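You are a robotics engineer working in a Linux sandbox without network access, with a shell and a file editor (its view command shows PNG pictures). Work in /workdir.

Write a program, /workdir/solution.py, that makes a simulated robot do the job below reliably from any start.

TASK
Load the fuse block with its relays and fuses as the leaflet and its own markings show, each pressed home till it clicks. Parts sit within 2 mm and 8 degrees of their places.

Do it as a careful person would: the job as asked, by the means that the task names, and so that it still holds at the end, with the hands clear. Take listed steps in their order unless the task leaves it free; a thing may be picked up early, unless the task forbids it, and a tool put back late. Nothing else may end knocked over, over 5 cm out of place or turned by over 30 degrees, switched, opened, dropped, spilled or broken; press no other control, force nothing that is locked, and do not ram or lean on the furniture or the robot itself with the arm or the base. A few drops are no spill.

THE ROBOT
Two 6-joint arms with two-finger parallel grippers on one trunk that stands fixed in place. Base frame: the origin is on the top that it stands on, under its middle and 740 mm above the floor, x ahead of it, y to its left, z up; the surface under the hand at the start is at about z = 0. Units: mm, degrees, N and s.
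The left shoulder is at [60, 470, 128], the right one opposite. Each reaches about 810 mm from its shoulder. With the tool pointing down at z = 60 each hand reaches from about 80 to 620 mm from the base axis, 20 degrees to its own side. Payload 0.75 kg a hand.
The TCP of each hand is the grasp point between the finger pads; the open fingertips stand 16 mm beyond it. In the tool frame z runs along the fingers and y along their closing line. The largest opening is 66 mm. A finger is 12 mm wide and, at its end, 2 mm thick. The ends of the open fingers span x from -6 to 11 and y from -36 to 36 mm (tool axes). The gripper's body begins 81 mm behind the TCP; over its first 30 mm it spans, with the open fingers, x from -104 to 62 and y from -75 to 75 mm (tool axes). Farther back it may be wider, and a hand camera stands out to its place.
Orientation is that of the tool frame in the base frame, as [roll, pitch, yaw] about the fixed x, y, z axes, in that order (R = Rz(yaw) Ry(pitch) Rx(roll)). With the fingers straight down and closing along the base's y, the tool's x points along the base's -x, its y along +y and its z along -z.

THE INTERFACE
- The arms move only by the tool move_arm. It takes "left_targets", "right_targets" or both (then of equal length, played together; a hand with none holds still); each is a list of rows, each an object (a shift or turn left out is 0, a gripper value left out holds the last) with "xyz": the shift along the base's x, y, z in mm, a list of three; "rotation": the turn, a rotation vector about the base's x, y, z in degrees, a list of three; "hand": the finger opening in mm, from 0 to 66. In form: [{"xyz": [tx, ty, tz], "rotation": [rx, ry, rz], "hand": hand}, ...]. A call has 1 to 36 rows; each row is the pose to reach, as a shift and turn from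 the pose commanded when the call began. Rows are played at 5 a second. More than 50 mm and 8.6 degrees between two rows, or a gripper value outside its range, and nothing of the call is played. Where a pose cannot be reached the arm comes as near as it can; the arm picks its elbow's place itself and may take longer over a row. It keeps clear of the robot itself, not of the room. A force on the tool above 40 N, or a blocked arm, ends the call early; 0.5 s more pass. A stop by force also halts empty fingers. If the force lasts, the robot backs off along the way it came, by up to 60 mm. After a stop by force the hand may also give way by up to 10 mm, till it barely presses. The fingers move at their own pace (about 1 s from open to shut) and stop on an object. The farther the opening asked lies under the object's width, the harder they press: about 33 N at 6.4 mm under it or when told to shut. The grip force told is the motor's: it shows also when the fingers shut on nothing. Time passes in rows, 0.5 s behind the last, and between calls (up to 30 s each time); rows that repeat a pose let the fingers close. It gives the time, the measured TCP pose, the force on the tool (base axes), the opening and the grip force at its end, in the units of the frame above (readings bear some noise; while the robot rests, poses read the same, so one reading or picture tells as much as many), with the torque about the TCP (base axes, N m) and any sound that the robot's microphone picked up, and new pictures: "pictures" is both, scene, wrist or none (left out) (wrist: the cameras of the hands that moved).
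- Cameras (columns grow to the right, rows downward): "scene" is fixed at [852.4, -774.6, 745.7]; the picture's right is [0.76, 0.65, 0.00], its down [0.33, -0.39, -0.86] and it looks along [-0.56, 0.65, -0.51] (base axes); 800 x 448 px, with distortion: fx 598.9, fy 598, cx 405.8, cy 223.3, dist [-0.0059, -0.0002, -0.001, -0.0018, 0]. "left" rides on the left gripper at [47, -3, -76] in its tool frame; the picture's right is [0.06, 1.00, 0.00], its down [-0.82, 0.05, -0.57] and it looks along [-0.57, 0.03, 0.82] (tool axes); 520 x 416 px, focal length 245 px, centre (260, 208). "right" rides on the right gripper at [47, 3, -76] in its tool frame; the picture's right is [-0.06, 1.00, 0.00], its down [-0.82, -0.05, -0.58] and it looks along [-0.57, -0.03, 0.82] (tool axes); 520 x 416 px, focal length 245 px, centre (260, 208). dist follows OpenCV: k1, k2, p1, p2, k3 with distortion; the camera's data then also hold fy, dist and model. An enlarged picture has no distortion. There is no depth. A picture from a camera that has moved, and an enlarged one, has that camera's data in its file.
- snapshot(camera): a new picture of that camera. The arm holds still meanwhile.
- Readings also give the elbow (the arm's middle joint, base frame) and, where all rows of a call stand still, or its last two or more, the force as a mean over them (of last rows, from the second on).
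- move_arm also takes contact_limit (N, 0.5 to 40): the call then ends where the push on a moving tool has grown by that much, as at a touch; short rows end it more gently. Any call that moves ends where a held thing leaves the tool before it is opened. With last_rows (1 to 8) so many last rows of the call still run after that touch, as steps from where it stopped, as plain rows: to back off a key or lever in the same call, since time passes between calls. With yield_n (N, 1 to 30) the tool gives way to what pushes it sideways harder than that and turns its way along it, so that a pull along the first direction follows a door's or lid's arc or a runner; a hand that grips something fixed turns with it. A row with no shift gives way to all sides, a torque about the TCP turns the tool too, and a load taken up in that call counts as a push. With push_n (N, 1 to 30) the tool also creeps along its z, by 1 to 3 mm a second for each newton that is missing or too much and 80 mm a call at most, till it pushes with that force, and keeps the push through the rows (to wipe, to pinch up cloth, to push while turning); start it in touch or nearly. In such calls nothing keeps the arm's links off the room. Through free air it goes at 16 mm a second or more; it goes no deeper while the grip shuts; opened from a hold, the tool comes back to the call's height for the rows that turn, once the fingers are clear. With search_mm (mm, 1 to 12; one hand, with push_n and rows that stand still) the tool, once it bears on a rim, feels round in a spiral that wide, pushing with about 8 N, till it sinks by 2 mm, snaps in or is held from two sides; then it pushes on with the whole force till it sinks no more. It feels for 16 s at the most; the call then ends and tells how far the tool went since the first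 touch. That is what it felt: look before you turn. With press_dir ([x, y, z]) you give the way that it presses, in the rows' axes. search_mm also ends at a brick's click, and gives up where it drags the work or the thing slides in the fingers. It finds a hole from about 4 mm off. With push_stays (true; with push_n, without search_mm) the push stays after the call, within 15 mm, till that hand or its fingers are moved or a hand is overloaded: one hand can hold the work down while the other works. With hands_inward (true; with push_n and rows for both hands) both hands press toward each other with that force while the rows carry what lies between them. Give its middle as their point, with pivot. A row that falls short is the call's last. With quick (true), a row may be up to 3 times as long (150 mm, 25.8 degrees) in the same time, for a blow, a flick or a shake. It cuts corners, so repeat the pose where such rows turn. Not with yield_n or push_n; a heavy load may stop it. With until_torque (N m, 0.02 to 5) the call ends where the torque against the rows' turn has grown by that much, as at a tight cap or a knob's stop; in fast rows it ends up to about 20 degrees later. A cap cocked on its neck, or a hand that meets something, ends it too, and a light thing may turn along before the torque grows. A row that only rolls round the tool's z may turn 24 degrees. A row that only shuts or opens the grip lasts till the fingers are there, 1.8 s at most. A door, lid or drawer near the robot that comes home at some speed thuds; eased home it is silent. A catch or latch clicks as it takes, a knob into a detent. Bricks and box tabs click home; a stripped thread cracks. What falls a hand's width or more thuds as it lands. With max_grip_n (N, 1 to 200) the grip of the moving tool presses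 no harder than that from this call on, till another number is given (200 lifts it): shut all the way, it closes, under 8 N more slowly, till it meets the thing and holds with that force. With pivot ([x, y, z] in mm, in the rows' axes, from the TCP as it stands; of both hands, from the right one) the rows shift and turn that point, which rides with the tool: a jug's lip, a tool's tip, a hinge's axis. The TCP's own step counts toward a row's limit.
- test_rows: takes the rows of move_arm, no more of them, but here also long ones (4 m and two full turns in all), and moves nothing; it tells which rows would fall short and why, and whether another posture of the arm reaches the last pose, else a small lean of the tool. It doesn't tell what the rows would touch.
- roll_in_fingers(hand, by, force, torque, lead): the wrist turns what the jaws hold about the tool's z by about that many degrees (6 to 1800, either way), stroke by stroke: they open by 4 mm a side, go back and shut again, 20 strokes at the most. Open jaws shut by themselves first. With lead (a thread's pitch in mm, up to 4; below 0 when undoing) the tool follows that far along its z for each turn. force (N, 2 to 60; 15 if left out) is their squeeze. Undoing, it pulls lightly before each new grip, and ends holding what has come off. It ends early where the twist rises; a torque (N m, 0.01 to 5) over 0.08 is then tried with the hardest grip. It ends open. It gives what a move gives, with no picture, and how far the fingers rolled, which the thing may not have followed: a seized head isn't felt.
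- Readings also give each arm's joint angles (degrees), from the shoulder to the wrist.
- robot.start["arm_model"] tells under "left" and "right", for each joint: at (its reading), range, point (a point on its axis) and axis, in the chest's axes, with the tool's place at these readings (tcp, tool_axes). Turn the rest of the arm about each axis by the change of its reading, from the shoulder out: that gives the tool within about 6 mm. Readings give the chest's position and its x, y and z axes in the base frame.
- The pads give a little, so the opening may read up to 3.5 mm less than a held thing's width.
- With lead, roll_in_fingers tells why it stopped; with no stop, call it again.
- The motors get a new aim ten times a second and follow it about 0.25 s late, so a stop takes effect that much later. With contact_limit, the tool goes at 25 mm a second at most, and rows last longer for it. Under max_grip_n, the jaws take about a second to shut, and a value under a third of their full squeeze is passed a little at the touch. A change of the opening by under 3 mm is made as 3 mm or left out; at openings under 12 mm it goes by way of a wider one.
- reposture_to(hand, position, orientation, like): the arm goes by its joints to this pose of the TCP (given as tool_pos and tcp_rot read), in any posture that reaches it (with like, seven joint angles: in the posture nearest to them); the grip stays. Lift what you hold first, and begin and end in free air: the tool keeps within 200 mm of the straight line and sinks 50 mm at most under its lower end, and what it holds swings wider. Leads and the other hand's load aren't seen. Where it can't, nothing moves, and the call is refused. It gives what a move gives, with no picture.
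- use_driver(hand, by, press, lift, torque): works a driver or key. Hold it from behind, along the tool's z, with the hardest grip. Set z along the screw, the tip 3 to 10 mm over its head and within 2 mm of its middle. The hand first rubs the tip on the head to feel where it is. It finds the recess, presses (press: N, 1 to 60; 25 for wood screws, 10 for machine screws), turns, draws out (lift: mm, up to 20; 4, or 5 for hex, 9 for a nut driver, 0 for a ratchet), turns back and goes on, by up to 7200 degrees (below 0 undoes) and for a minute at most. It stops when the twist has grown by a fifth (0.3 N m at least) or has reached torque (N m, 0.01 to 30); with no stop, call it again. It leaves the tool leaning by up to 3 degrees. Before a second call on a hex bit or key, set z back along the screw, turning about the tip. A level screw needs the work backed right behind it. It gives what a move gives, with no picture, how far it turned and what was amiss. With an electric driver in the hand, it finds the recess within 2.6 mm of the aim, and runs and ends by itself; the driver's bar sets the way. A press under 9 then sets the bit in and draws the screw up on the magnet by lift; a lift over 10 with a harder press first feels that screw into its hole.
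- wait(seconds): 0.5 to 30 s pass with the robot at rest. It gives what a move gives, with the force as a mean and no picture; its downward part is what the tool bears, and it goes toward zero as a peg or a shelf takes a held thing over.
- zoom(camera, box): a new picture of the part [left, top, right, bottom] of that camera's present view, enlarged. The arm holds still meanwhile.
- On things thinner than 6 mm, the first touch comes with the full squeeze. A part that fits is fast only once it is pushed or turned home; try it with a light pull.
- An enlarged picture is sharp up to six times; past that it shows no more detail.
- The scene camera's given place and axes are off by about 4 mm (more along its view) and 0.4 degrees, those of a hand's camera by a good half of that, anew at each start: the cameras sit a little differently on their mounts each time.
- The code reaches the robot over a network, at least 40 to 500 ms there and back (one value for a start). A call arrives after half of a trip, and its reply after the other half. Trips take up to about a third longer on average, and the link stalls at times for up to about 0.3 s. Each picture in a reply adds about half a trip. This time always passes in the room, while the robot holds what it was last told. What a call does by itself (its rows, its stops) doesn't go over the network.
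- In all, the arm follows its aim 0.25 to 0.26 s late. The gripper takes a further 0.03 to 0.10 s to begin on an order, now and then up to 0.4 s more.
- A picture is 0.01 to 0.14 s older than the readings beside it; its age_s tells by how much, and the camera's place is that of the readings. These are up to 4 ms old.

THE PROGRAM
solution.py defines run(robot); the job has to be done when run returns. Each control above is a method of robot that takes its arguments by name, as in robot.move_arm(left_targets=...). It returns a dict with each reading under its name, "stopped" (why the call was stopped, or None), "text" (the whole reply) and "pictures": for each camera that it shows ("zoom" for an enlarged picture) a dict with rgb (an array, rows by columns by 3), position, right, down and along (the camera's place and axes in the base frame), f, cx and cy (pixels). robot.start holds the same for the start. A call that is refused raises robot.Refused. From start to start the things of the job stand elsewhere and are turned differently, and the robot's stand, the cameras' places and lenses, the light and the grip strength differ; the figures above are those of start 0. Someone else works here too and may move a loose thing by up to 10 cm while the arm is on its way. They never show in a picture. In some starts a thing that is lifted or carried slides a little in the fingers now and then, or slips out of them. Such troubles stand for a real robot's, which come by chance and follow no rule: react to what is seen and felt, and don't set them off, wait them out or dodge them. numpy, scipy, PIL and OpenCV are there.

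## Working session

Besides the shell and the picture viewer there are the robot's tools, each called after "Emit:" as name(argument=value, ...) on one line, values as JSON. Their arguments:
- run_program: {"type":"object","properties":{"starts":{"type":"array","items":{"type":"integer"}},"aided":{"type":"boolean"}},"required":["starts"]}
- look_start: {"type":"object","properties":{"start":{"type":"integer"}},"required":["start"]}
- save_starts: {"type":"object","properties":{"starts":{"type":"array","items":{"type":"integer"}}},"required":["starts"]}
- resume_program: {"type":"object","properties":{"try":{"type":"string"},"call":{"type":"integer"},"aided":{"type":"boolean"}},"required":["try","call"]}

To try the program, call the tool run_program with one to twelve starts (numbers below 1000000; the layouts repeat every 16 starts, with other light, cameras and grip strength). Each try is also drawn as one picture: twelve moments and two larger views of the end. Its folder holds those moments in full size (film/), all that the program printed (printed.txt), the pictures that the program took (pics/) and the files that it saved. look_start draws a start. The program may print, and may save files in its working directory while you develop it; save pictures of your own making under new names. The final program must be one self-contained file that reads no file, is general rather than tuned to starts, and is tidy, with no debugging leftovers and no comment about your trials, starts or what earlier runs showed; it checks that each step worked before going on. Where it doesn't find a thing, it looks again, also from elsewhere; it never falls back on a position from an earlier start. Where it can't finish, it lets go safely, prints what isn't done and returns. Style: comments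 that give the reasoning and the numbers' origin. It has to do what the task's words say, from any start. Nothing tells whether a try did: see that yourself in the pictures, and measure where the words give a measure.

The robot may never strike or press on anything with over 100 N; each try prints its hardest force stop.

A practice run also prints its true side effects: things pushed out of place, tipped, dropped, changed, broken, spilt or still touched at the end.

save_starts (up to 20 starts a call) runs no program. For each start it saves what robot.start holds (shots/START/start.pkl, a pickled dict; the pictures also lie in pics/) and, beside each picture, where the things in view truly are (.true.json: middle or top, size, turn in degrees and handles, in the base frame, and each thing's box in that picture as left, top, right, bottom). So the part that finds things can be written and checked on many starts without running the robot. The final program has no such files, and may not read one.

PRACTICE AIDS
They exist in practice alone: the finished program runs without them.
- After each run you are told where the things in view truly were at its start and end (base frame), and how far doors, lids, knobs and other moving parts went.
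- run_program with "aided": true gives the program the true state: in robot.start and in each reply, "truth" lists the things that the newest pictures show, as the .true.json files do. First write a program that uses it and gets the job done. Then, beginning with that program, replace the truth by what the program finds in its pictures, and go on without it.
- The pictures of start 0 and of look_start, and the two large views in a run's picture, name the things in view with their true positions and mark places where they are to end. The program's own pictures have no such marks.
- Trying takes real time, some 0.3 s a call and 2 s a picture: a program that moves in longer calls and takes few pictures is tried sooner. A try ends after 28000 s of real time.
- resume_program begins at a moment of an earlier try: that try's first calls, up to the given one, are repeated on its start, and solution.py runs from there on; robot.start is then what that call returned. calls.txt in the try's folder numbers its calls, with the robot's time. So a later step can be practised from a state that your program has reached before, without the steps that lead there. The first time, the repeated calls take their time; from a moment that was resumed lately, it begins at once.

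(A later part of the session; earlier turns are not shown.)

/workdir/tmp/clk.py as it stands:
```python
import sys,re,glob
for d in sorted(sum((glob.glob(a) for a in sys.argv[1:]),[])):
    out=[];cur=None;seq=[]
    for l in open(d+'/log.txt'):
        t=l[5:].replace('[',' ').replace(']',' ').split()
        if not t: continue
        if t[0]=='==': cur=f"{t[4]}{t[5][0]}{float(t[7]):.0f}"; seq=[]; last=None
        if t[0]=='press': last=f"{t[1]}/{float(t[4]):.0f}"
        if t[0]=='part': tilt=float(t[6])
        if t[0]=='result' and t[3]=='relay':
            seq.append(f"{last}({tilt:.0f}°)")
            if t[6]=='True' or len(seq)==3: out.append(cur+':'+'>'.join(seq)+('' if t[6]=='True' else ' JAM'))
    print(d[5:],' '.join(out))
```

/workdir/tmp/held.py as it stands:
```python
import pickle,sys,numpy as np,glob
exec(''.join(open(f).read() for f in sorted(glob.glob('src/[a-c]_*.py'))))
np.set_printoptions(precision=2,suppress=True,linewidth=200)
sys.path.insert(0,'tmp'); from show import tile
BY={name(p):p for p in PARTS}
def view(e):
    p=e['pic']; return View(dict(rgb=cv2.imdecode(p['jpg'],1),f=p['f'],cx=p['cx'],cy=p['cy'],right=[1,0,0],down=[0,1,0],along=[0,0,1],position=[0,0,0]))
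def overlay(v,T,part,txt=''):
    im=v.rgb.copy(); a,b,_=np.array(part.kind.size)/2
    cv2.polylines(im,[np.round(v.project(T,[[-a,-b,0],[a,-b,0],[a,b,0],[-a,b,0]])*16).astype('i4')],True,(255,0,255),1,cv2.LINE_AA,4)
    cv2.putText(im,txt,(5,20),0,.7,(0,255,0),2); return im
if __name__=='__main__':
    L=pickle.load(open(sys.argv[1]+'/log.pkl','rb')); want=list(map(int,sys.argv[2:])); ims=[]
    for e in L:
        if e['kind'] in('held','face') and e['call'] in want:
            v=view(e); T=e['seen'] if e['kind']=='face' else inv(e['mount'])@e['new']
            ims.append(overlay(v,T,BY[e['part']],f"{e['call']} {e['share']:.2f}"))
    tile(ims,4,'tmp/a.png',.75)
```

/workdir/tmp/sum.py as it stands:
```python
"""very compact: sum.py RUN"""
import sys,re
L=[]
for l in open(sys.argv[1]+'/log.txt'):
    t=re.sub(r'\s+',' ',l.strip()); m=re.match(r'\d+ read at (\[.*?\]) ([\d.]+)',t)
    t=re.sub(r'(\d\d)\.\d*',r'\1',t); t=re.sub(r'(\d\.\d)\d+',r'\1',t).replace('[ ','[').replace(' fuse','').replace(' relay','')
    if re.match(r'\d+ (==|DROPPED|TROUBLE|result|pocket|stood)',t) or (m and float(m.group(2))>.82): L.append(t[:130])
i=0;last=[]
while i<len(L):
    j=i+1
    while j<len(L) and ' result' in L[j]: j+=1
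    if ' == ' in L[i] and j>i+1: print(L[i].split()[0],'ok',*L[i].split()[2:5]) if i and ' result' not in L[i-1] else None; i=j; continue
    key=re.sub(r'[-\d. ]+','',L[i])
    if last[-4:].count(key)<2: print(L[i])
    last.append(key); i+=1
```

Emit:
run_program(starts=[48,49,50,51,52,53,54,55,57,59,61,63])

```text
start 48: the program ran to its end; ended at 784 s after 596 calls; force stops 0; side effects: none; picture: runs/030_start48/film.png
truly, at the start (base frame, mm): black cube relay middle [127.0, -294.0, 22.0], turned 89.0 degrees; grey cube relay middle [77.0, -292.0, 22.0], turned 89.0 degrees; blue cube relay middle [128.0, -240.0, 22.0], turned 89.0 degrees; brown cube relay middle [78.0, -238.0, 22.0], turned 89.0 degrees; white micro relay middle [178.0, -241.0, 22.0], turned 89.0 degrees; green micro relay middle [227.0, -296.0, 22.0], turned 89.0 degrees; black micro relay middle [177.0, -295.0, 22.0], turned 89.0 degrees; orange maxi fuse middle [84.0, 208.0, 20.0], turned 89.0 degrees; pink cartridge fuse middle [204.0, 205.0, 24.0], turned 89.0 degrees; green cartridge fuse middle [164.0, 206.0, 24.0], turned 89.0 degrees; blue cartridge fuse middle [244.0, 204.0, 24.0], turned 89.0 degrees; red cartridge fuse middle [165.0, 260.0, 24.0], turned 89.0 degrees; yellow cartridge fuse middle [245.0, 258.0, 24.0], turned 89.0 degrees; pink cartridge fuse middle [205.0, 259.0, 24.0], turned 89.0 degrees
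truly, at the end (base frame, mm): black cube relay middle [102.0, -109.0, 55.0], turned 88.0 degrees; grey cube relay middle [104.0, -47.0, 55.0], turned 89.0 degrees; blue cube relay middle [105.0, 15.0, 55.0], turned 89.0 degrees; brown cube relay middle [107.0, 77.0, 55.0], turned 89.0 degrees; white micro relay middle [153.0, -113.0, 55.0], turned 88.0 degrees; green micro relay middle [154.0, -66.0, 55.0], turned 88.0 degrees; black micro relay middle [156.0, -17.0, 55.0], turned 89.0 degrees; red maxi fuse middle [157.0, 33.0, 53.0], turned 89.0 degrees; orange maxi fuse middle [158.0, 81.0, 54.0], turned 89.0 degrees; yellow maxi fuse middle [206.0, 80.0, 53.0], turned 89.0 degrees; blue maxi fuse middle [205.0, 31.0, 53.0], turned 89.0 degrees; pink cartridge fuse middle [204.0, -2.0, 49.0], turned 88.0 degrees; green cartridge fuse middle [202.0, -98.0, 48.0], turned 89.0 degrees; blue cartridge fuse middle [202.0, -74.0, 48.0], turned 89.0 degrees; red cartridge fuse middle [203.0, -50.0, 48.0], turned 89.0 degrees; yellow cartridge fuse middle [204.0, -26.0, 48.0], turned 88.0 degrees

start 49: the program ran to its end; ended at 982 s after 599 calls; force stops 0; side effects: none; picture: runs/030_start49/film.png
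truly, at the start (base frame, mm): black cube relay middle [117.0, -260.0, 22.0], turned 87.0 degrees; grey cube relay middle [68.0, -257.0, 22.0], turned 87.0 degrees; blue cube relay middle [120.0, -206.0, 22.0], turned 87.0 degrees; brown cube relay middle [70.0, -203.0, 22.0], turned 87.0 degrees; white micro relay middle [170.0, -208.0, 22.0], turned 87.0 degrees; green micro relay middle [217.0, -265.0, 22.0], turned 87.0 degrees; black micro relay middle [167.0, -262.0, 22.0], turned 87.0 degrees; red maxi fuse middle [130.0, 241.0, 20.0], turned 87.0 degrees; orange maxi fuse middle [90.0, 243.0, 20.0], turned 87.0 degrees; yellow maxi fuse middle [133.0, 294.0, 20.0], turned 87.0 degrees; blue maxi fuse middle [93.0, 297.0, 20.0], turned 87.0 degrees; pink cartridge fuse middle [210.0, 236.0, 24.0], turned 87.0 degrees; green cartridge fuse middle [170.0, 238.0, 24.0], turned 87.0 degrees; blue cartridge fuse middle [249.0, 234.0, 24.0], turned 87.0 degrees; red cartridge fuse middle [173.0, 292.0, 24.0], turned 87.0 degrees; yellow cartridge fuse middle [252.0, 288.0, 24.0], turned 87.0 degrees
truly, at the end (base frame, mm): black cube relay middle [98.0, -74.0, 55.0], turned 87.0 degrees; grey cube relay middle [102.0, -12.0, 55.0], turned 87.0 degrees; blue cube relay middle [105.0, 50.0, 55.0], turned 87.0 degrees; brown cube relay middle [109.0, 112.0, 55.0], turned 86.0 degrees; white micro relay middle [149.0, -80.0, 55.0], turned 87.0 degrees; green micro relay middle [152.0, -32.0, 55.0], turned 87.0 degrees; black micro relay middle [155.0, 16.0, 55.0], turned 87.0 degrees; red maxi fuse middle [157.0, 66.0, 53.0], turned 87.0 degrees; orange maxi fuse middle [160.0, 114.0, 53.0], turned 87.0 degrees; yellow maxi fuse middle [208.0, 111.0, 53.0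], turned 87.0 degrees; blue maxi fuse middle [205.0, 63.0, 53.0], turned 87.0 degrees; pink cartridge fuse middle [197.0, -90.0, 48.0], turned 87.0 degrees; green cartridge fuse middle [198.0, -67.0, 48.0], turned 87.0 degrees; blue cartridge fuse middle [199.0, -42.0, 48.0], turned 87.0 degrees; red cartridge fuse middle [201.0, -18.0, 48.0], turned 87.0 degrees; yellow cartridge fuse middle [202.0, 5.0, 48.0], turned 87.0 degrees

start 50: the program ran to its end; ended at 746 s after 614 calls; force stops 0; side effects: none; picture: runs/030_start50/film.png
truly, at the start (base frame, mm): black cube relay middle [202.0, 227.0, 22.0], turned -89.0 degrees; grey cube relay middle [252.0, 228.0, 22.0], turned -89.0 degrees; blue cube relay middle [203.0, 173.0, 22.0], turned -89.0 degrees; brown cube relay middle [253.0, 174.0, 22.0], turned -89.0 degrees; white micro relay middle [153.0, 172.0, 22.0], turned -89.0 degrees; green micro relay middle [102.0, 226.0, 22.0], turned -89.0 degrees; black micro relay middle [152.0, 226.0, 22.0], turned -89.0 degrees; red maxi fuse middle [224.0, -273.0, 20.0], turned -89.0 degrees; orange maxi fuse middle [264.0, -272.0, 20.0], turned -89.0 degrees; yellow maxi fuse middle [225.0, -327.0, 20.0], turned -89.0 degrees; blue maxi fuse middle [265.0, -326.0, 20.0], turned -89.0 degrees; pink cartridge fuse middle [144.0, -274.0, 24.0], turned -89.0 degrees; green cartridge fuse middle [184.0, -273.0, 24.0], turned -89.0 degrees; blue cartridge fuse middle [104.0, -274.0, 24.0], turned -89.0 degrees; red cartridge fuse middle [185.0, -327.0, 24.0], turned -89.0 degrees; yellow cartridge fuse middle [105.0, -328.0, 24.0], turned -89.0 degrees
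truly, at the end (base frame, mm): black cube relay middle [234.0, 43.0, 55.0], turned -89.0 degrees; grey cube relay middle [234.0, -18.0, 56.0], turned -89.0 degrees; blue cube relay middle [235.0, -80.0, 55.0], turned -89.0 degrees; brown cube relay middle [236.0, -143.0, 55.0], turned -89.0 degrees; white micro relay middle [183.0, 46.0, 55.0], turned -89.0 degrees; green micro relay middle [183.0, -2.0, 55.0], turned -89.0 degrees; black micro relay middle [184.0, -51.0, 55.0], turned -89.0 degrees; red maxi fuse middle [185.0, -100.0, 53.0], turned -89.0 degrees; orange maxi fuse middle [185.0, -148.0, 53.0], turned -89.0 degrees; yellow maxi fuse middle [137.0, -149.0, 53.0], turned -89.0 degrees; blue maxi fuse middle [137.0, -101.0, 53.0], turned -89.0 degrees; pink cartridge fuse middle [136.0, -67.0, 48.0], turned -90.0 degrees; green cartridge fuse middle [135.0, 29.0, 49.0], turned -89.0 degrees; blue cartridge fuse middle [135.0, 5.0, 48.0], turned -89.0 degrees; red cartridge fuse middle [135.0, -19.0, 48.0], turned -89.0 degrees; yellow cartridge fuse middle [136.0, -43.0, 48.0], turned -89.0 degrees

start 51: the program ran to its end; ended at 842 s after 654 calls; force stops 0; side effects: none; picture: runs/030_start51/film.png
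truly, at the start (base frame, mm): black cube relay middle [113.0, -300.0, 22.0], turned 85.0 degrees; grey cube relay middle [63.0, -296.0, 22.0], turned 85.0 degrees; blue cube relay middle [117.0, -247.0, 22.0], turned 85.0 degrees; brown cube relay middle [67.0, -242.0, 22.0], turned 85.0 degrees; white micro relay middle [167.0, -251.0, 22.0], turned 85.0 degrees; green micro relay middle [212.0, -309.0, 22.0], turned 85.0 degrees; black micro relay middle [162.0, -304.0, 22.0], turned 85.0 degrees; red maxi fuse middle [139.0, 199.0, 20.0], turned 85.0 degrees; orange maxi fuse middle [99.0, 202.0, 20.0], turned 85.0 degrees; yellow maxi fuse middle [143.0, 253.0, 20.0], turned 85.0 degrees; blue maxi fuse middle [103.0, 256.0, 20.0], turned 85.0 degrees; pink cartridge fuse middle [218.0, 193.0, 24.0], turned 85.0 degrees; green cartridge fuse middle [179.0, 196.0, 24.0], turned 85.0 degrees; blue cartridge fuse middle [258.0, 189.0, 24.0], turned 85.0 degrees; red cartridge fuse middle [183.0, 250.0, 24.0], turned 85.0 degrees; yellow cartridge fuse middle [263.0, 243.0, 24.0], turned 85.0 degrees
truly, at the end (base frame, mm): black cube relay middle [99.0, -115.0, 55.0], turned 85.0 degrees; grey cube relay middle [104.0, -53.0, 55.0], turned 85.0 degrees; blue cube relay middle [109.0, 9.0, 55.0], turned 86.0 degrees; brown cube relay middle [114.0, 71.0, 55.0], turned 86.0 degrees; white micro relay middle [149.0, -122.0, 55.0], turned 85.0 degrees; green micro relay middle [153.0, -74.0, 55.0], turned 85.0 degrees; black micro relay middle [157.0, -26.0, 55.0], turned 85.0 degrees; red maxi fuse middle [161.0, 24.0, 53.0], turned 85.0 degrees; orange maxi fuse middle [165.0, 72.0, 53.0], turned 85.0 degrees; yellow maxi fuse middle [213.0, 68.0, 53.0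], turned 85.0 degrees; blue maxi fuse middle [209.0, 19.0, 53.0], turned 85.0 degrees; pink cartridge fuse middle [206.0, -14.0, 48.0], turned 85.0 degrees; green cartridge fuse middle [198.0, -110.0, 48.0], turned 86.0 degrees; blue cartridge fuse middle [201.0, -86.0, 48.0], turned 85.0 degrees; red cartridge fuse middle [202.0, -62.0, 48.0], turned 85.0 degrees; yellow cartridge fuse middle [205.0, -38.0, 49.0], turned 85.0 degrees

start 52: the program ran to its end; ended at 865 s after 614 calls; force stops 0; side effects: none; picture: runs/030_start52/film.png
truly, at the start (base frame, mm): black cube relay middle [205.0, 229.0, 22.0], turned -83.0 degrees; grey cube relay middle [255.0, 234.0, 22.0], turned -83.0 degrees; blue cube relay middle [211.0, 175.0, 22.0], turned -83.0 degrees; brown cube relay middle [261.0, 181.0, 22.0], turned -83.0 degrees; white micro relay middle [162.0, 169.0, 22.0], turned -83.0 degrees; green micro relay middle [106.0, 217.0, 22.0], turned -83.0 degrees; black micro relay middle [155.0, 223.0, 22.0], turned -83.0 degrees; red maxi fuse middle [277.0, -267.0, 20.0], turned -83.0 degrees; orange maxi fuse middle [317.0, -262.0, 20.0], turned -83.0 degrees; yellow maxi fuse middle [283.0, -320.0, 20.0], turned -83.0 degrees; blue maxi fuse middle [323.0, -316.0, 20.0], turned -83.0 degrees; pink cartridge fuse middle [197.0, -276.0, 24.0], turned -83.0 degrees; green cartridge fuse middle [237.0, -271.0, 24.0], turned -83.0 degrees; blue cartridge fuse middle [158.0, -280.0, 24.0], turned -83.0 degrees; red cartridge fuse middle [243.0, -325.0, 24.0], turned -83.0 degrees; yellow cartridge fuse middle [164.0, -334.0, 24.0], turned -83.0 degrees
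truly, at the end (base frame, mm): black cube relay middle [255.0, 49.0, 55.0], turned -84.0 degrees; grey cube relay middle [262.0, -13.0, 55.0], turned -83.0 degrees; blue cube relay middle [269.0, -74.0, 55.0], turned -83.0 degrees; brown cube relay middle [276.0, -136.0, 55.0], turned -83.0 degrees; white micro relay middle [204.0, 46.0, 55.0], turned -83.0 degrees; green micro relay middle [209.0, -2.0, 55.0], turned -83.0 degrees; black micro relay middle [215.0, -49.0, 55.0], turned -83.0 degrees; red maxi fuse middle [220.0, -99.0, 53.0], turned -83.0 degrees; orange maxi fuse middle [226.0, -146.0, 53.0], turned -83.0 degrees; yellow maxi fuse middle [178.0, -152.0, 53.0], turned -83.0 degrees; blue maxi fuse middle [173.0, -104.0, 54.0], turned -83.0 degrees; pink cartridge fuse middle [169.0, -71.0, 48.0], turned -83.0 degrees; green cartridge fuse middle [158.0, 25.0, 48.0], turned -83.0 degrees; blue cartridge fuse middle [161.0, 1.0, 48.0], turned -83.0 degrees; red cartridge fuse middle [163.0, -23.0, 48.0], turned -83.0 degrees; yellow cartridge fuse middle [166.0, -47.0, 48.0], turned -83.0 degrees

start 53: the program ran to its end; ended at 1010 s after 619 calls; force stops 0; side effects: none; picture: runs/030_start53/film.png
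truly, at the start (base frame, mm): black cube relay middle [379.0, 118.0, 22.0], turned -97.0 degrees; grey cube relay middle [428.0, 112.0, 22.0], turned -97.0 degrees; blue cube relay middle [372.0, 64.0, 22.0], turned -97.0 degrees; brown cube relay middle [422.0, 58.0, 22.0], turned -97.0 degrees; white micro relay middle [323.0, 70.0, 22.0], turned -97.0 degrees; green micro relay middle [279.0, 129.0, 22.0], turned -97.0 degrees; black micro relay middle [329.0, 124.0, 22.0], turned -97.0 degrees; red maxi fuse middle [336.0, -380.0, 20.0], turned -97.0 degrees; orange maxi fuse middle [375.0, -385.0, 20.0], turned -97.0 degrees; yellow maxi fuse middle [329.0, -434.0, 20.0], turned -97.0 degrees; blue maxi fuse middle [369.0, -439.0, 20.0], turned -97.0 degrees; pink cartridge fuse middle [256.0, -371.0, 24.0], turned -97.0 degrees; green cartridge fuse middle [296.0, -376.0, 24.0], turned -97.0 degrees; blue cartridge fuse middle [216.0, -367.0, 24.0], turned -97.0 degrees; red cartridge fuse middle [290.0, -429.0, 24.0], turned -97.0 degrees; yellow cartridge fuse middle [210.0, -420.0, 24.0], turned -97.0 degrees
truly, at the end (base frame, mm): black cube relay middle [386.0, -68.0, 55.0], turned -97.0 degrees; grey cube relay middle [379.0, -130.0, 55.0], turned -97.0 degrees; blue cube relay middle [372.0, -191.0, 55.0], turned -97.0 degrees; brown cube relay middle [365.0, -253.0, 55.0], turned -97.0 degrees; white micro relay middle [336.0, -59.0, 55.0], turned -96.0 degrees; green micro relay middle [330.0, -107.0, 55.0], turned -96.0 degrees; black micro relay middle [325.0, -155.0, 55.0], turned -96.0 degrees; red maxi fuse middle [319.0, -204.0, 53.0], turned -97.0 degrees; orange maxi fuse middle [313.0, -252.0, 53.0], turned -97.0 degrees; yellow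 maxi fuse middle [266.0, -247.0, 53.0], turned -97.0 degrees; blue maxi fuse middle [271.0, -199.0, 53.0], turned -97.0 degrees; pink cartridge fuse middle [275.0, -165.0, 48.0], turned -97.0 degrees; green cartridge fuse middle [286.0, -70.0, 48.0], turned -97.0 degrees; blue cartridge fuse middle [283.0, -94.0, 48.0], turned -97.0 degrees; red cartridge fuse middle [281.0, -117.0, 48.0], turned -97.0 degrees; yellow cartridge fuse middle [278.0, -141.0, 48.0], turned -97.0 degrees

start 54: the program ran to its end; ended at 907 s after 612 calls; force stops 0; side effects: none; picture: runs/030_start54/film.png
truly, at the start (base frame, mm): black cube relay middle [381.0, 128.0, 22.0], turned -95.0 degrees; grey cube relay middle [431.0, 124.0, 22.0], turned -95.0 degrees; blue cube relay middle [377.0, 74.0, 22.0], turned -95.0 degrees; brown cube relay middle [426.0, 70.0, 22.0], turned -95.0 degrees; white micro relay middle [327.0, 78.0, 22.0], turned -95.0 degrees; green micro relay middle [282.0, 136.0, 22.0], turned -95.0 degrees; black micro relay middle [331.0, 132.0, 22.0], turned -95.0 degrees; red maxi fuse middle [354.0, -372.0, 20.0], turned -95.0 degrees; orange maxi fuse middle [393.0, -375.0, 20.0], turned -95.0 degrees; yellow maxi fuse middle [349.0, -425.0, 20.0], turned -95.0 degrees; blue maxi fuse middle [389.0, -429.0, 20.0], turned -95.0 degrees; pink cartridge fuse middle [274.0, -365.0, 24.0], turned -95.0 degrees; green cartridge fuse middle [314.0, -368.0, 24.0], turned -95.0 degrees; blue cartridge fuse middle [234.0, -361.0, 24.0], turned -95.0 degrees; red cartridge fuse middle [309.0, -422.0, 24.0], turned -95.0 degrees; yellow cartridge fuse middle [229.0, -415.0, 24.0], turned -95.0 degrees
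truly, at the end (base frame, mm): black cube relay middle [395.0, -58.0, 55.0], turned -95.0 degrees; grey cube relay middle [389.0, -119.0, 55.0], turned -95.0 degrees; blue cube relay middle [384.0, -181.0, 55.0], turned -95.0 degrees; brown cube relay middle [379.0, -243.0, 55.0], turned -95.0 degrees; white micro relay middle [344.0, -51.0, 55.0], turned -95.0 degrees; green micro relay middle [340.0, -99.0, 56.0], turned -95.0 degrees; black micro relay middle [336.0, -146.0, 55.0], turned -95.0 degrees; red maxi fuse middle [331.0, -196.0, 53.0], turned -95.0 degrees; orange maxi fuse middle [327.0, -244.0, 53.0], turned -95.0 degrees; yellow maxi fuse middle [280.0, -240.0, 53.0], turned -95.0 degrees; blue maxi fuse middle [284.0, -192.0, 53.0], turned -95.0 degrees; pink cartridge fuse middle [297.0, -38.0, 48.0], turned -95.0 degrees; green cartridge fuse middle [295.0, -63.0, 48.0], turned -95.0 degrees; blue cartridge fuse middle [293.0, -86.0, 48.0], turned -95.0 degrees; red cartridge fuse middle [290.0, -111.0, 48.0], turned -94.0 degrees; yellow cartridge fuse middle [289.0, -134.0, 48.0], turned -95.0 degrees

start 55: the program ran to its end; ended at 4606 s after 2726 calls; force stops 1, the hardest at 70 N; side effects: none; picture: runs/030_start55/film.png
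truly, at the start (base frame, mm): black cube relay middle [365.0, 158.0, 22.0], turned -92.0 degrees; grey cube relay middle [415.0, 156.0, 22.0], turned -92.0 degrees; blue cube relay middle [363.0, 104.0, 22.0], turned -92.0 degrees; brown cube relay middle [413.0, 102.0, 22.0], turned -92.0 degrees; white micro relay middle [313.0, 105.0, 22.0], turned -92.0 degrees; green micro relay middle [265.0, 160.0, 22.0], turned -92.0 degrees; black micro relay middle [315.0, 159.0, 22.0], turned -92.0 degrees; red maxi fuse middle [366.0, -343.0, 20.0], turned -92.0 degrees; orange maxi fuse middle [406.0, -344.0, 20.0], turned -92.0 degrees; yellow maxi fuse middle [364.0, -397.0, 20.0], turned -92.0 degrees; blue maxi fuse middle [404.0, -398.0, 20.0], turned -92.0 degrees; pink cartridge fuse middle [286.0, -340.0, 24.0], turned -92.0 degrees; green cartridge fuse middle [326.0, -341.0, 24.0], turned -92.0 degrees; blue cartridge fuse middle [246.0, -339.0, 24.0], turned -92.0 degrees; red cartridge fuse middle [324.0, -395.0, 24.0], turned -92.0 degrees; yellow cartridge fuse middle [244.0, -393.0, 24.0], turned -92.0 degrees
truly, at the end (base frame, mm): black cube relay middle [389.0, -27.0, 55.0], turned -92.0 degrees; grey cube relay middle [386.0, -90.0, 56.0], turned -92.0 degrees; blue cube relay middle [385.0, -151.0, 55.0], turned -91.0 degrees; brown cube relay middle [383.0, -213.0, 55.0], turned -91.0 degrees; white micro relay middle [312.0, 102.0, 24.0], turned -91.0 degrees; green micro relay middle [336.0, -71.0, 55.0], turned -92.0 degrees; black micro relay middle [335.0, -119.0, 55.0], turned -92.0 degrees; red maxi fuse middle [334.0, -168.0, 53.0], turned -92.0 degrees; orange maxi fuse middle [332.0, -217.0, 53.0], turned -92.0 degrees; yellow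 maxi fuse middle [284.0, -216.0, 53.0], turned -92.0 degrees; blue maxi fuse middle [285.0, -167.0, 53.0], turned -92.0 degrees; pink cartridge fuse middle [286.0, -133.0, 48.0], turned -92.0 degrees; green cartridge fuse middle [289.0, -37.0, 48.0], turned -91.0 degrees; blue cartridge fuse middle [289.0, -61.0, 48.0], turned -91.0 degrees; red cartridge fuse middle [288.0, -85.0, 48.0], turned -91.0 degrees; yellow cartridge fuse middle [287.0, -109.0, 48.0], turned -92.0 degrees
white micro relay HORN: it slipped out of the fingers
white micro relay HORN: it slipped out of the fingers
white micro relay HORN: the fingers did not close on it
white micro relay HORN: the fingers did not close on it
white micro relay HORN: the fingers did not close on it
blue cartridge fuse 20: it is not where it was seen
white micro relay HORN: something is in the way of the fingers
white micro relay HORN: the fingers did not close on it
white micro relay HORN: the fingers did not close on it
white micro relay HORN: it slipped out of the fingers
white micro relay HORN: it was not found
Not done: the white micro relay HORN is not home in its socket.

start 57: the program ran to its end; ended at 892 s after 645 calls; force stops 0; side effects: none; picture: runs/030_start57/film.png
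truly, at the start (base frame, mm): blue cube relay middle [131.0, -223.0, 22.0], turned 90.0 degrees; brown cube relay middle [81.0, -223.0, 22.0], turned 90.0 degrees; white micro relay middle [181.0, -224.0, 22.0], turned 90.0 degrees; green micro relay middle [231.0, -278.0, 22.0], turned 90.0 degrees; black micro relay middle [181.0, -278.0, 22.0], turned 90.0 degrees; red maxi fuse middle [120.0, 223.0, 20.0], turned 90.0 degrees; orange maxi fuse middle [80.0, 223.0, 20.0], turned 90.0 degrees; yellow maxi fuse middle [120.0, 277.0, 20.0], turned 90.0 degrees; blue maxi fuse middle [80.0, 277.0, 20.0], turned 90.0 degrees; pink cartridge fuse middle [200.0, 222.0, 24.0], turned 90.0 degrees; green cartridge fuse middle [160.0, 223.0, 24.0], turned 90.0 degrees; blue cartridge fuse middle [240.0, 222.0, 24.0], turned 90.0 degrees; red cartridge fuse middle [160.0, 277.0, 24.0], turned 90.0 degrees; yellow cartridge fuse middle [240.0, 276.0, 24.0], turned 90.0 degrees; pink cartridge fuse middle [200.0, 276.0, 24.0], turned 90.0 degrees
truly, at the end (base frame, mm): black cube relay middle [103.0, -93.0, 55.0], turned 90.0 degrees; grey cube relay middle [104.0, -31.0, 55.0], turned 89.0 degrees; blue cube relay middle [104.0, 31.0, 55.0], turned 90.0 degrees; brown cube relay middle [105.0, 93.0, 55.0], turned 90.0 degrees; white micro relay middle [154.0, -97.0, 55.0], turned 90.0 degrees; green micro relay middle [154.0, -49.0, 55.0], turned 89.0 degrees; black micro relay middle [155.0, 0.0, 55.0], turned 89.0 degrees; red maxi fuse middle [155.0, 49.0, 53.0], turned 90.0 degrees; orange maxi fuse middle [156.0, 98.0, 53.0], turned 90.0 degrees; yellow maxi fuse middle [204.0, 97.0, 53.0], turned 90.0 degrees; blue maxi fuse middle [203.0, 49.0, 53.0],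 turned 90.0 degrees; pink cartridge fuse middle [202.0, -104.0, 48.0], turned 90.0 degrees; green cartridge fuse middle [202.0, -80.0, 48.0], turned 90.0 degrees; blue cartridge fuse middle [202.0, -56.0, 49.0], turned 89.0 degrees; red cartridge fuse middle [203.0, -33.0, 48.0], turned 89.0 degrees; yellow cartridge fuse middle [203.0, -9.0, 48.0], turned 89.0 degrees

start 59: the program ran to its end; ended at 865 s after 583 calls; force stops 0; side effects: none; picture: runs/030_start59/film.png
truly, at the start (base frame, mm): black cube relay middle [200.0, 247.0, 22.0], turned -84.0 degrees; grey cube relay middle [249.0, 252.0, 22.0], turned -84.0 degrees; blue cube relay middle [205.0, 193.0, 22.0], turned -84.0 degrees; brown cube relay middle [255.0, 198.0, 22.0], turned -84.0 degrees; white micro relay middle [155.0, 188.0, 22.0], turned -84.0 degrees; green micro relay middle [100.0, 237.0, 22.0], turned -84.0 degrees; black micro relay middle [150.0, 242.0, 22.0], turned -84.0 degrees; red maxi fuse middle [264.0, -249.0, 20.0], turned -84.0 degrees; orange maxi fuse middle [303.0, -245.0, 20.0], turned -84.0 degrees; yellow maxi fuse middle [269.0, -303.0, 20.0], turned -84.0 degrees; blue maxi fuse middle [309.0, -299.0, 20.0], turned -84.0 degrees; pink cartridge fuse middle [184.0, -257.0, 24.0], turned -84.0 degrees; green cartridge fuse middle [224.0, -253.0, 24.0], turned -84.0 degrees; blue cartridge fuse middle [144.0, -261.0, 24.0], turned -84.0 degrees; red cartridge fuse middle [229.0, -307.0, 24.0], turned -84.0 degrees; yellow cartridge fuse middle [149.0, -315.0, 24.0], turned -84.0 degrees
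truly, at the end (base frame, mm): black cube relay middle [247.0, 67.0, 55.0], turned -85.0 degrees; grey cube relay middle [253.0, 5.0, 55.0], turned -84.0 degrees; blue cube relay middle [259.0, -57.0, 55.0], turned -84.0 degrees; brown cube relay middle [265.0, -119.0, 55.0], turned -85.0 degrees; white micro relay middle [196.0, 65.0, 55.0], turned -85.0 degrees; green micro relay middle [200.0, 17.0, 55.0], turned -84.0 degrees; black micro relay middle [205.0, -31.0, 55.0], turned -84.0 degrees; red maxi fuse middle [210.0, -81.0, 53.0], turned -84.0 degrees; orange maxi fuse middle [215.0, -128.0, 53.0], turned -84.0 degrees; yellow maxi fuse middle [167.0, -133.0, 53.0], turned -84.0 degrees; blue maxi fuse middle [162.0, -85.0, 53.0], turned -84.0 degrees; pink cartridge fuse middle [159.0, -52.0, 48.0], turned -84.0 degrees; green cartridge fuse middle [149.0, 44.0, 48.0], turned -85.0 degrees; blue cartridge fuse middle [152.0, 20.0, 48.0], turned -84.0 degrees; red cartridge fuse middle [154.0, -4.0, 48.0], turned -85.0 degrees; yellow cartridge fuse middle [156.0, -28.0, 48.0], turned -85.0 degrees

start 61: the program ran to its end; ended at 758 s after 608 calls; force stops 0; side effects: none; picture: runs/030_start61/film.png
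truly, at the start (base frame, mm): black cube relay middle [340.0, 159.0, 22.0], turned -88.0 degrees; grey cube relay middle [390.0, 161.0, 22.0], turned -88.0 degrees; blue cube relay middle [342.0, 105.0, 22.0], turned -88.0 degrees; brown cube relay middle [392.0, 107.0, 22.0], turned -88.0 degrees; white micro relay middle [292.0, 103.0, 22.0], turned -88.0 degrees; green micro relay middle [240.0, 156.0, 22.0], turned -88.0 degrees; black micro relay middle [290.0, 157.0, 22.0], turned -88.0 degrees; red maxi fuse middle [373.0, -340.0, 20.0], turned -88.0 degrees; orange maxi fuse middle [413.0, -338.0, 20.0], turned -88.0 degrees; yellow maxi fuse middle [375.0, -394.0, 20.0], turned -88.0 degrees; blue maxi fuse middle [415.0, -392.0, 20.0], turned -88.0 degrees; pink cartridge fuse middle [293.0, -343.0, 24.0], turned -88.0 degrees; green cartridge fuse middle [333.0, -341.0, 24.0], turned -88.0 degrees; blue cartridge fuse middle [253.0, -344.0, 24.0], turned -88.0 degrees; red cartridge fuse middle [335.0, -395.0, 24.0], turned -88.0 degrees; yellow cartridge fuse middle [255.0, -398.0, 24.0], turned -88.0 degrees
truly, at the end (base frame, mm): black cube relay middle [375.0, -23.0, 55.0], turned -88.0 degrees; grey cube relay middle [378.0, -86.0, 55.0], turned -88.0 degrees; blue cube relay middle [380.0, -147.0, 55.0], turned -88.0 degrees; brown cube relay middle [382.0, -209.0, 55.0], turned -88.0 degrees; white micro relay middle [324.0, -23.0, 55.0], turned -88.0 degrees; green micro relay middle [326.0, -70.0, 55.0], turned -88.0 degrees; black micro relay middle [328.0, -118.0, 55.0], turned -88.0 degrees; red maxi fuse middle [329.0, -168.0, 53.0], turned -88.0 degrees; orange maxi fuse middle [331.0, -216.0, 53.0], turned -88.0 degrees; yellow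 maxi fuse middle [283.0, -218.0, 53.0], turned -88.0 degrees; blue maxi fuse middle [282.0, -170.0, 53.0], turned -88.0 degrees; pink cartridge fuse middle [276.0, -16.0, 48.0], turned -88.0 degrees; green cartridge fuse middle [277.0, -40.0, 48.0], turned -88.0 degrees; blue cartridge fuse middle [278.0, -64.0, 48.0], turned -89.0 degrees; red cartridge fuse middle [279.0, -88.0, 48.0], turned -88.0 degrees; yellow cartridge fuse middle [279.0, -112.0, 48.0], turned -88.0 degrees

start 63: the program ran to its end; ended at 763 s after 595 calls; force stops 0; side effects: none; picture: runs/030_start63/film.png
truly, at the start (base frame, mm): black cube relay middle [139.0, -254.0, 22.0], turned 93.0 degrees; grey cube relay middle [89.0, -257.0, 22.0], turned 93.0 degrees; blue cube relay middle [136.0, -200.0, 22.0], turned 93.0 degrees; brown cube relay middle [86.0, -203.0, 22.0], turned 93.0 degrees; white micro relay middle [186.0, -197.0, 22.0], turned 93.0 degrees; green micro relay middle [239.0, -248.0, 22.0], turned 93.0 degrees; black micro relay middle [189.0, -251.0, 22.0], turned 93.0 degrees; red maxi fuse middle [94.0, 244.0, 20.0], turned 93.0 degrees; orange maxi fuse middle [54.0, 242.0, 20.0], turned 93.0 degrees; yellow maxi fuse middle [91.0, 298.0, 20.0], turned 93.0 degrees; blue maxi fuse middle [51.0, 296.0, 20.0], turned 93.0 degrees; pink cartridge fuse middle [174.0, 249.0, 24.0], turned 93.0 degrees; green cartridge fuse middle [134.0, 247.0, 24.0], turned 93.0 degrees; blue cartridge fuse middle [214.0, 251.0, 24.0], turned 93.0 degrees; red cartridge fuse middle [131.0, 300.0, 24.0], turned 93.0 degrees; yellow cartridge fuse middle [211.0, 305.0, 24.0], turned 93.0 degrees
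truly, at the end (base frame, mm): black cube relay middle [99.0, -72.0, 55.0], turned 93.0 degrees; grey cube relay middle [95.0, -10.0, 55.0], turned 93.0 degrees; blue cube relay middle [92.0, 52.0, 55.0], turned 94.0 degrees; brown cube relay middle [88.0, 113.0, 55.0], turned 93.0 degrees; white micro relay middle [150.0, -73.0, 55.0], turned 93.0 degrees; green micro relay middle [147.0, -24.0, 55.0], turned 93.0 degrees; black micro relay middle [145.0, 24.0, 55.0], turned 93.0 degrees; red maxi fuse middle [142.0, 73.0, 53.0], turned 93.0 degrees; orange maxi fuse middle [139.0, 121.0, 53.0], turned 93.0 degrees; yellow maxi fuse middle [187.0, 125.0, 53.0], turned 93.0 degrees; blue maxi fuse middle [190.0, 76.0, 53.0], turned 93.0 degrees; pink cartridge fuse middle [192.0, 43.0, 48.0], turned 93.0 degrees; green cartridge fuse middle [197.0, -53.0, 48.0], turned 93.0 degrees; blue cartridge fuse middle [196.0, -29.0, 48.0], turned 93.0 degrees; red cartridge fuse middle [194.0, -5.0, 48.0], turned 94.0 degrees; yellow cartridge fuse middle [193.0, 19.0, 48.0], turned 93.0 degrees
```

```bash
cd /workdir; python tmp/sum.py runs/030_start55; grep -n "HORN" runs/030_start55/log.txt | head -3; python tmp/clk.py 'runs/030*' | cut -c1-200
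```

```text
262 == white micro HORN left lean 8.0 goal [-96 -1. 73 0. 0. 0. ]
274 TROUBLE it slipped out of the fingers
529 == white micro HORN right lean 20 goal None
539 TROUBLE it slipped out of the fingers
788 == white micro HORN right lean 20 goal None
797 TROUBLE the fingers did not close on it
900 TROUBLE the fingers did not close on it
1118 ok blue maxi 60
1210 == red maxi 50 right lean 0.0 goal [277 71 36 0. 0. 0. ]
1224 pocket 0.8 [-0.5 2.3]
1232 stood [0.8 0.7 -15]
1236 == red maxi 50 right lean 0.0 goal [222 31 36 0. 0. 0. ]
1250 pocket 0.9 [-0.2 2.9]
1260 stood [0.5 -0.1 -15]
1264 == red maxi 50 right lean 0.0 goal [277 71 36 0. 0. 0. ]
1278 pocket 0.8 [-0.3 2.4]
1286 stood [0.3 -0.4 -16]
1290 == red maxi 50 right lean 0.0 goal [222 31 36 0. 0. 0. ]
1304 pocket 0.9 [-0.2 3.2]
1312 stood [0.3 -0.7 -16]
1316 == red maxi 50 right lean 0.0 goal [277 71 36 0. 0. 0. ]
1330 pocket 0.8 [-0.5 2.5]
1338 stood [0.7 -0.5 -16]
1342 == red maxi 50 right lean 0.0 goal [222 31 36 0. 0. 0. ]
1356 pocket 0.9 [-0.0 3.1]
1366 stood [-1.1 1.2 -16]
1370 == red maxi 50 right lean 0.0 goal [277 71 36 0. 0. 0. ]
1384 pocket 0.8 [-0.4 2.2]
1392 stood [0.6 1.2 -15]
1396 == red maxi 50 right lean 0.0 goal [222 31 36 0. 0. 0. ]
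1410 pocket 0.9 [-0.5 3.2]
1418 stood [0.9 -0.9 -16]
1422 == red maxi 50 right lean 0.0 goal [277 71 36 0. 0. 0. ]
1436 pocket 0.8 [-0.4 2.4]
1444 stood [0.5 -0.5 -16]
1448 ok pink cartridge 30
1504 == blue cartridge 20 right lean 0.0 goal [-56 -49 61 0. 0. 0. ]
1508 TROUBLE it is not where it was seen
1531 read at [227 -90 30 ] 0.9 [224 -102 27] [72 4.3 2.9]
1533 ok red cartridge 50
1622 == blue cartridge 20 right lean 9.1 goal [120 -178 6. 1.5 0. 0. ]
1661 pocket 0.9 [0.8 0.7]
1669 stood [-0.4 -0.3 -7.6 ]
1673 ok blue cartridge 20
1703 == white micro HORN right lean 20 goal None
1711 TROUBLE something is in the way of the fingers
1815 ok red maxi 50
1843 == white micro HORN right lean 20 goal None
1852 TROUBLE the fingers did not close on it
1949 == white micro HORN left lean 20 goal None
1958 TROUBLE the fingers did not close on it
2221 == white micro HORN right lean 20 goal None
2464 == white micro HORN right lean 20 goal None
2474 TROUBLE it slipped out of the fingers
2722 TROUBLE it was not found
22:  40 stock white micro relay HORN 0.99 [-225.   -30.3   40.2]
190: 262 == white micro relay HORN left lean 8.0 goal [-96.   -1.   73.3   0.    0.    0. ]
199: 276 SEARCH white micro relay HORN [-226.45  -28.62  124.39]
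030_start48 STARTr4:14/17(0°) MAINr0:8/18(0°) PUMPr0:19/17(-0°) FANr0:19/16(0°) WIPEr0:19/20(-1°) FOGr0:23/20(-2°) HORNr0:27/22(-2°)
030_start49 STARTr10:14/18(-0°) MAINr0:14/15(-0°) PUMPr0:19/19(-0°) FANr0:19/18(0°) WIPEr0:19/20(-0°) FOGr0:19/20(0°) HORNr0:27/20(0°)
030_start50 STARTl22:19/25(1°) MAINl8:19/20(-0°) PUMPl0:8/17(-1°) FANl0:23/19(0°) WIPEl0:19/18(0°) FOGl0:23/19(0°) HORNl0:23/26(-0°)
030_start51 STARTr2:19/21(-1°) MAINr0:19/18(-1°) PUMPr0:23/20(-0°) FANr0:23/18(0°) WIPEr0:8/18(-0°) FOGr0:23/23(-2°) HORNr0:23/19(-1°)
030_start52 STARTl24:19/21(0°) MAINl10:14/18(0°) PUMPl0:8/18(0°) FANl0:19/22(0°) WIPEl2:19/23(-0°) FOGl0:19/19(0°) HORNl0:19/20(-1°)
030_start53 PUMPl42:19/22(0°) FANl26:23/27(-0°) MAINr18:27/21(-0°) STARTr24:27/19(-0°) FOGr22:23/19(-0°) WIPEr26:27/20(-0°) HORNl16:19/19(-0°)
030_start54 PUMPl38:19/19(-1°) FANl22:19/18(0°) MAINr20:23/22(0°) STARTr26:19/16(-0°) WIPEr26:27/20(-0°) FOGl24:14/16(0°) HORNl14:23/23(-0°)
030_start55 PUMPl26:19/20(0°) FANl14:19/18(-0°) MAINr24:23/18(1°) STARTr32:27/20(-0°) WIPEl26:19/20(0°) FOGl16:14/22(0°)
030_start57 STARTr6:19/21(-1°) MAINr0:19/17(0°) PUMPr0:19/18(0°) FANr0:23/20(-1°) WIPEr0:19/20(-1°) FOGr0:23/20(-1°) HORNr0:23/19(-2°)
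030_start59 STARTl20:14/17(-0°) MAINl6:19/19(-1°) PUMPl0:19/21(-0°) FANl0:19/18(0°) WIPEl0:19/20(0°) FOGl0:23/22(-0°) HORNl0:19/18(-1°)
030_start61 PUMPl24:19/18(0°) FANl12:19/19(-0°) MAINr24:19/17(0°) STARTr32:19/17(-0°) WIPEl26:23/22(-1°) FOGl16:23/20(-0°) HORNl6:19/25(-0°)
030_start63 STARTr10:19/20(-1°) MAINr0:14/18(0°) PUMPr0:19/20(-1°) FANr0:19/19(0°) WIPEr0:19/19(-1°) FOGr0:23/20(-1°) HORNr0:23/20(-2°)
```

```bash
cd /workdir && n=$(grep -n "== white" runs/030_start55/log.txt | head -1 | cut -d: -f1); sed -n "$n,$((n+60))p" runs/030_start55/log.txt | sed 's/  */ /g' | cut -c1-260
```

```text
 262 == white micro relay HORN left lean 8.0 goal [-96. -1. 73.3 0. 0. 0. ]
 266 part 0.93 [-223.48 -26.56 38.35] [ 0.18 -0.5 0.32]
 266 grip miss [-1.51 -3.24 37.77]
 268 part 0.93 [-223.42 -26.76 38.27] [ 0.24 -0.43 0.34]
 268 grip miss [ 0.51 0.22 24.53]
 270 part 0.93 [-223.38 -26.98 37.98] [ 0.32 -0.41 0.28]
 270 grip miss [0.18 0.55 0.87]
 273 ! stopped in row 5 (left hand): the held thing left the tool [reset] [] [ 0.21 -0.6 -1.3 ] 0.0
 274 TROUBLE it slipped out of the fingers
 276 SEARCH white micro relay HORN [-226.45 -28.62 124.39]
 292 spots [(0.49004173278808594, array([-109.3, 82.8, 10. ])), (0.46771499514579773, array([-99.3, 62.8, 50. ])), (0.4501914381980896, array([-7.87, 58.52, 50. ])), (0.4046398401260376, array([-3.59, 59.95, 50. ])), (0.3659957945346832, array([-73.59, 58.52, 
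 294 no deck 3
 295 read at [-109.3 82.8 10. ] 0.32 [-118.64 65.14 -3.63] [ 96.87 -34.88 109.92]
 297 deck 24 [-0.27 -1.17 2.17] [ 0.56 -0.21 -0.24]
 298 read at [-109.3 82.8 10. ] 0 [-43.22 -40.18 184.4 ] [ 37.74 -159.84 -51.52]
 305 no deck 0
 306 read at [-109.3 82.8 10. ] 0 [-245.86 81.17 175.8 ] [104.25 111.04 34.6 ]
 308 deck 16 [ 3.36 -0.72 1.2 ] [ 0.11 0.29 -0.38]
 309 read at [-109.3 82.8 10. ] 0.29 [-106.49 86.8 12.8 ] [91.45 -1.97 1.4 ]
 309 colours [0.04 0.15 0.02 0.02]
 311 no deck 4
 312 read at [-99.3 62.8 50. ] 0.16 [-107.67 70.12 42. ] [-30.57 -82.27 -23.6 ]
 314 deck 18 [-0.31 -0.1 -0.15] [-0.04 -0.05 -0.05]
 315 read at [-99.3 62.8 50. ] 0 [-166.59 -56.63 181.26] [ 37.78 159.97 50.79]
 322 no deck 5
 323 read at [-99.3 62.8 50. ] 0.28 [-85.42 68.61 31.73] [-40.08 81.33 33.77]
 325 deck 27 [ 0.5 0.09 -0.03] [ 0.03 -0.06 -0.01]
 326 read at [-99.3 62.8 50. ] 0 [-32.18 -56.51 182.2 ] [ 37.72 -159.85 -50.43]
 326 colours [0.02 0.03 0.07 0.15]
 328 no deck 6
 329 read at [-7.87 58.52 50. ] 0.31 [ 4.03 48.08 59.83] [-79.65 69.41 -65.56]
 331 deck 29 [0.5 0.34 0.18] [ 0.21 -0.12 -0.07]
 332 read at [-7.87 58.52 50. ] 0.3 [-3.12 62.93 43.8 ] [102.42 7.31 -1.1 ]
 334 deck 21 [-0.47 -1.01 1.24] [ 0.4 -0.39 0.01]
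 335 read at [-7.87 58.52 50. ] 0.31 [12.36 70.47 35.9 ] [ 97.3 -11.81 0.14]
 335 colours [0.05 0.01 0.36]
 340 no deck 7
 341 read at [-73.59 58.52 50. ] 0.34 [-65.4 48.99 53.79] [-69.97 66.02 -70.25]
 343 deck 37 [ 0.4 -0.17 0.18] [-0.04 0.03 0.06]
 344 read at [-73.59 58.52 50. ] 0.31 [-64.62 59.34 48.11] [ -1.05 27.6 175.83]
 346 deck 20 [-1.38 -0.94 1.45] [0.02 0.02 0.07]
 347 read at [-73.59 58.52 50. ] 0.33 [-68.37 51.94 56.11] [100.7 -4.38 1.53]
 354 no deck 4
 355 read at [-73.59 58.52 50. ] 0 [-211.8 57.55 181.19] [104.17 111.05 35.12]
 355 colours [0.12 0.03 0.16 0.27]
 363 no deck 1
 364 read at [33.55 -1.48 50. ] 0 [-33.46 118.89 176.98] [141.44 33.11 10.45]
 366 no deck 0
 367 read at [33.55 -1.48 50. ] 0 [105.17 117.1 180.68] [139.8 -42.14 -13.19]
 369 deck 13 [-0.03 1.23 -0.16] [0.2 0.12 0.03]
 370 read at [33.55 -1.48 50. ] 0.28 [37.12 -1.11 24.75] [ 60.33 68.04 -54.17]
 372 deck 22 [1.24 0.41 0.08] [0.04 0.05 0.06]
 373 read at [33.55 -1.48 50. ] 0 [ 100.27 -121.89 179.73] [ 37.62 -160.05 -50.28]
 375 deck 29 [-0. -0.37 0.2 ] [-0.07 -0.08 0.08]
 376 read at [33.55 -1.48 50. ] 0 [ -37.1 -119.16 182.36] [ 46.56 155.97 49.12]
 378 deck 28 [-1.66 -0.45 0.63] [ 0.11 -0.21 -0.02]
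 379 read at [33.55 -1.48 50. ] 0.26 [22.77 -0.34 58.76] [ -2.69 1.75 179.28]
 379 colours [0.51 0.46 0.15 0.16 0.18 0.31]
 437 spots [(0.5296993255615234, array([-41.43, 48.57, 50. ])), (0.5050864815711975, array([-51.43, 52.86, 50. ])), (0.4789928197860718, array([-110., 60., 50.])), (0.4770127534866333, array([-7.14, 57.14, 50. ])), (0.47019270062446594, array([-142.86, 72.86, 
 438 move miss [ 2.12 -1.21 -7.36] [ 0.16 -0.29 -1.03 -0.16 0.87 -0.08] [1 1 0 1 1 1]
 439 deck 12 [-0.9 0.15 0.8 ] [-0.07 -0.2 -0.06]
```

```bash
cd /workdir && cat tmp/pics.py; ls runs/030_start55/pics | sed -n 1,5p; python tmp/pics.py runs/030_start55 270 292 4
```

```text
"""pics.py RUN a b [cols] : tiles all kept pictures between calls a and b"""
import sys; sys.path.insert(0,'tmp')
exec(open('tmp/held.py').read().split("if __name__")[0])
L=pickle.load(open(sys.argv[1]+'/log.pkl','rb')); a,b=int(sys.argv[2]),int(sys.argv[3]); ims=[]
for e in L:
    if 'pic' in e and a<=e['call']<=b:
        v=view(e)
        if e['kind'] in('held','face','orbit') and e['share']>0:
            T=e['seen'] if e['kind']!='held' else inv(e['mount'])@e['new']
            ims.append(overlay(v,T,BY[e['part']],f"{e['kind']} {e['call']} {e['share']:.2f}"))
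        else:
            im=v.rgb.copy(); cv2.putText(im,f"{e['kind']} {e['call']}",(5,20),0,.7,(0,255,0),2); ims.append(im)
n=int(sys.argv[4]) if len(sys.argv)>4 else 4
tile(ims,n,'tmp/a.png',2.4/n)
000_left.json
000_left.png
000_right.json
000_right.png
000_scene.json
```

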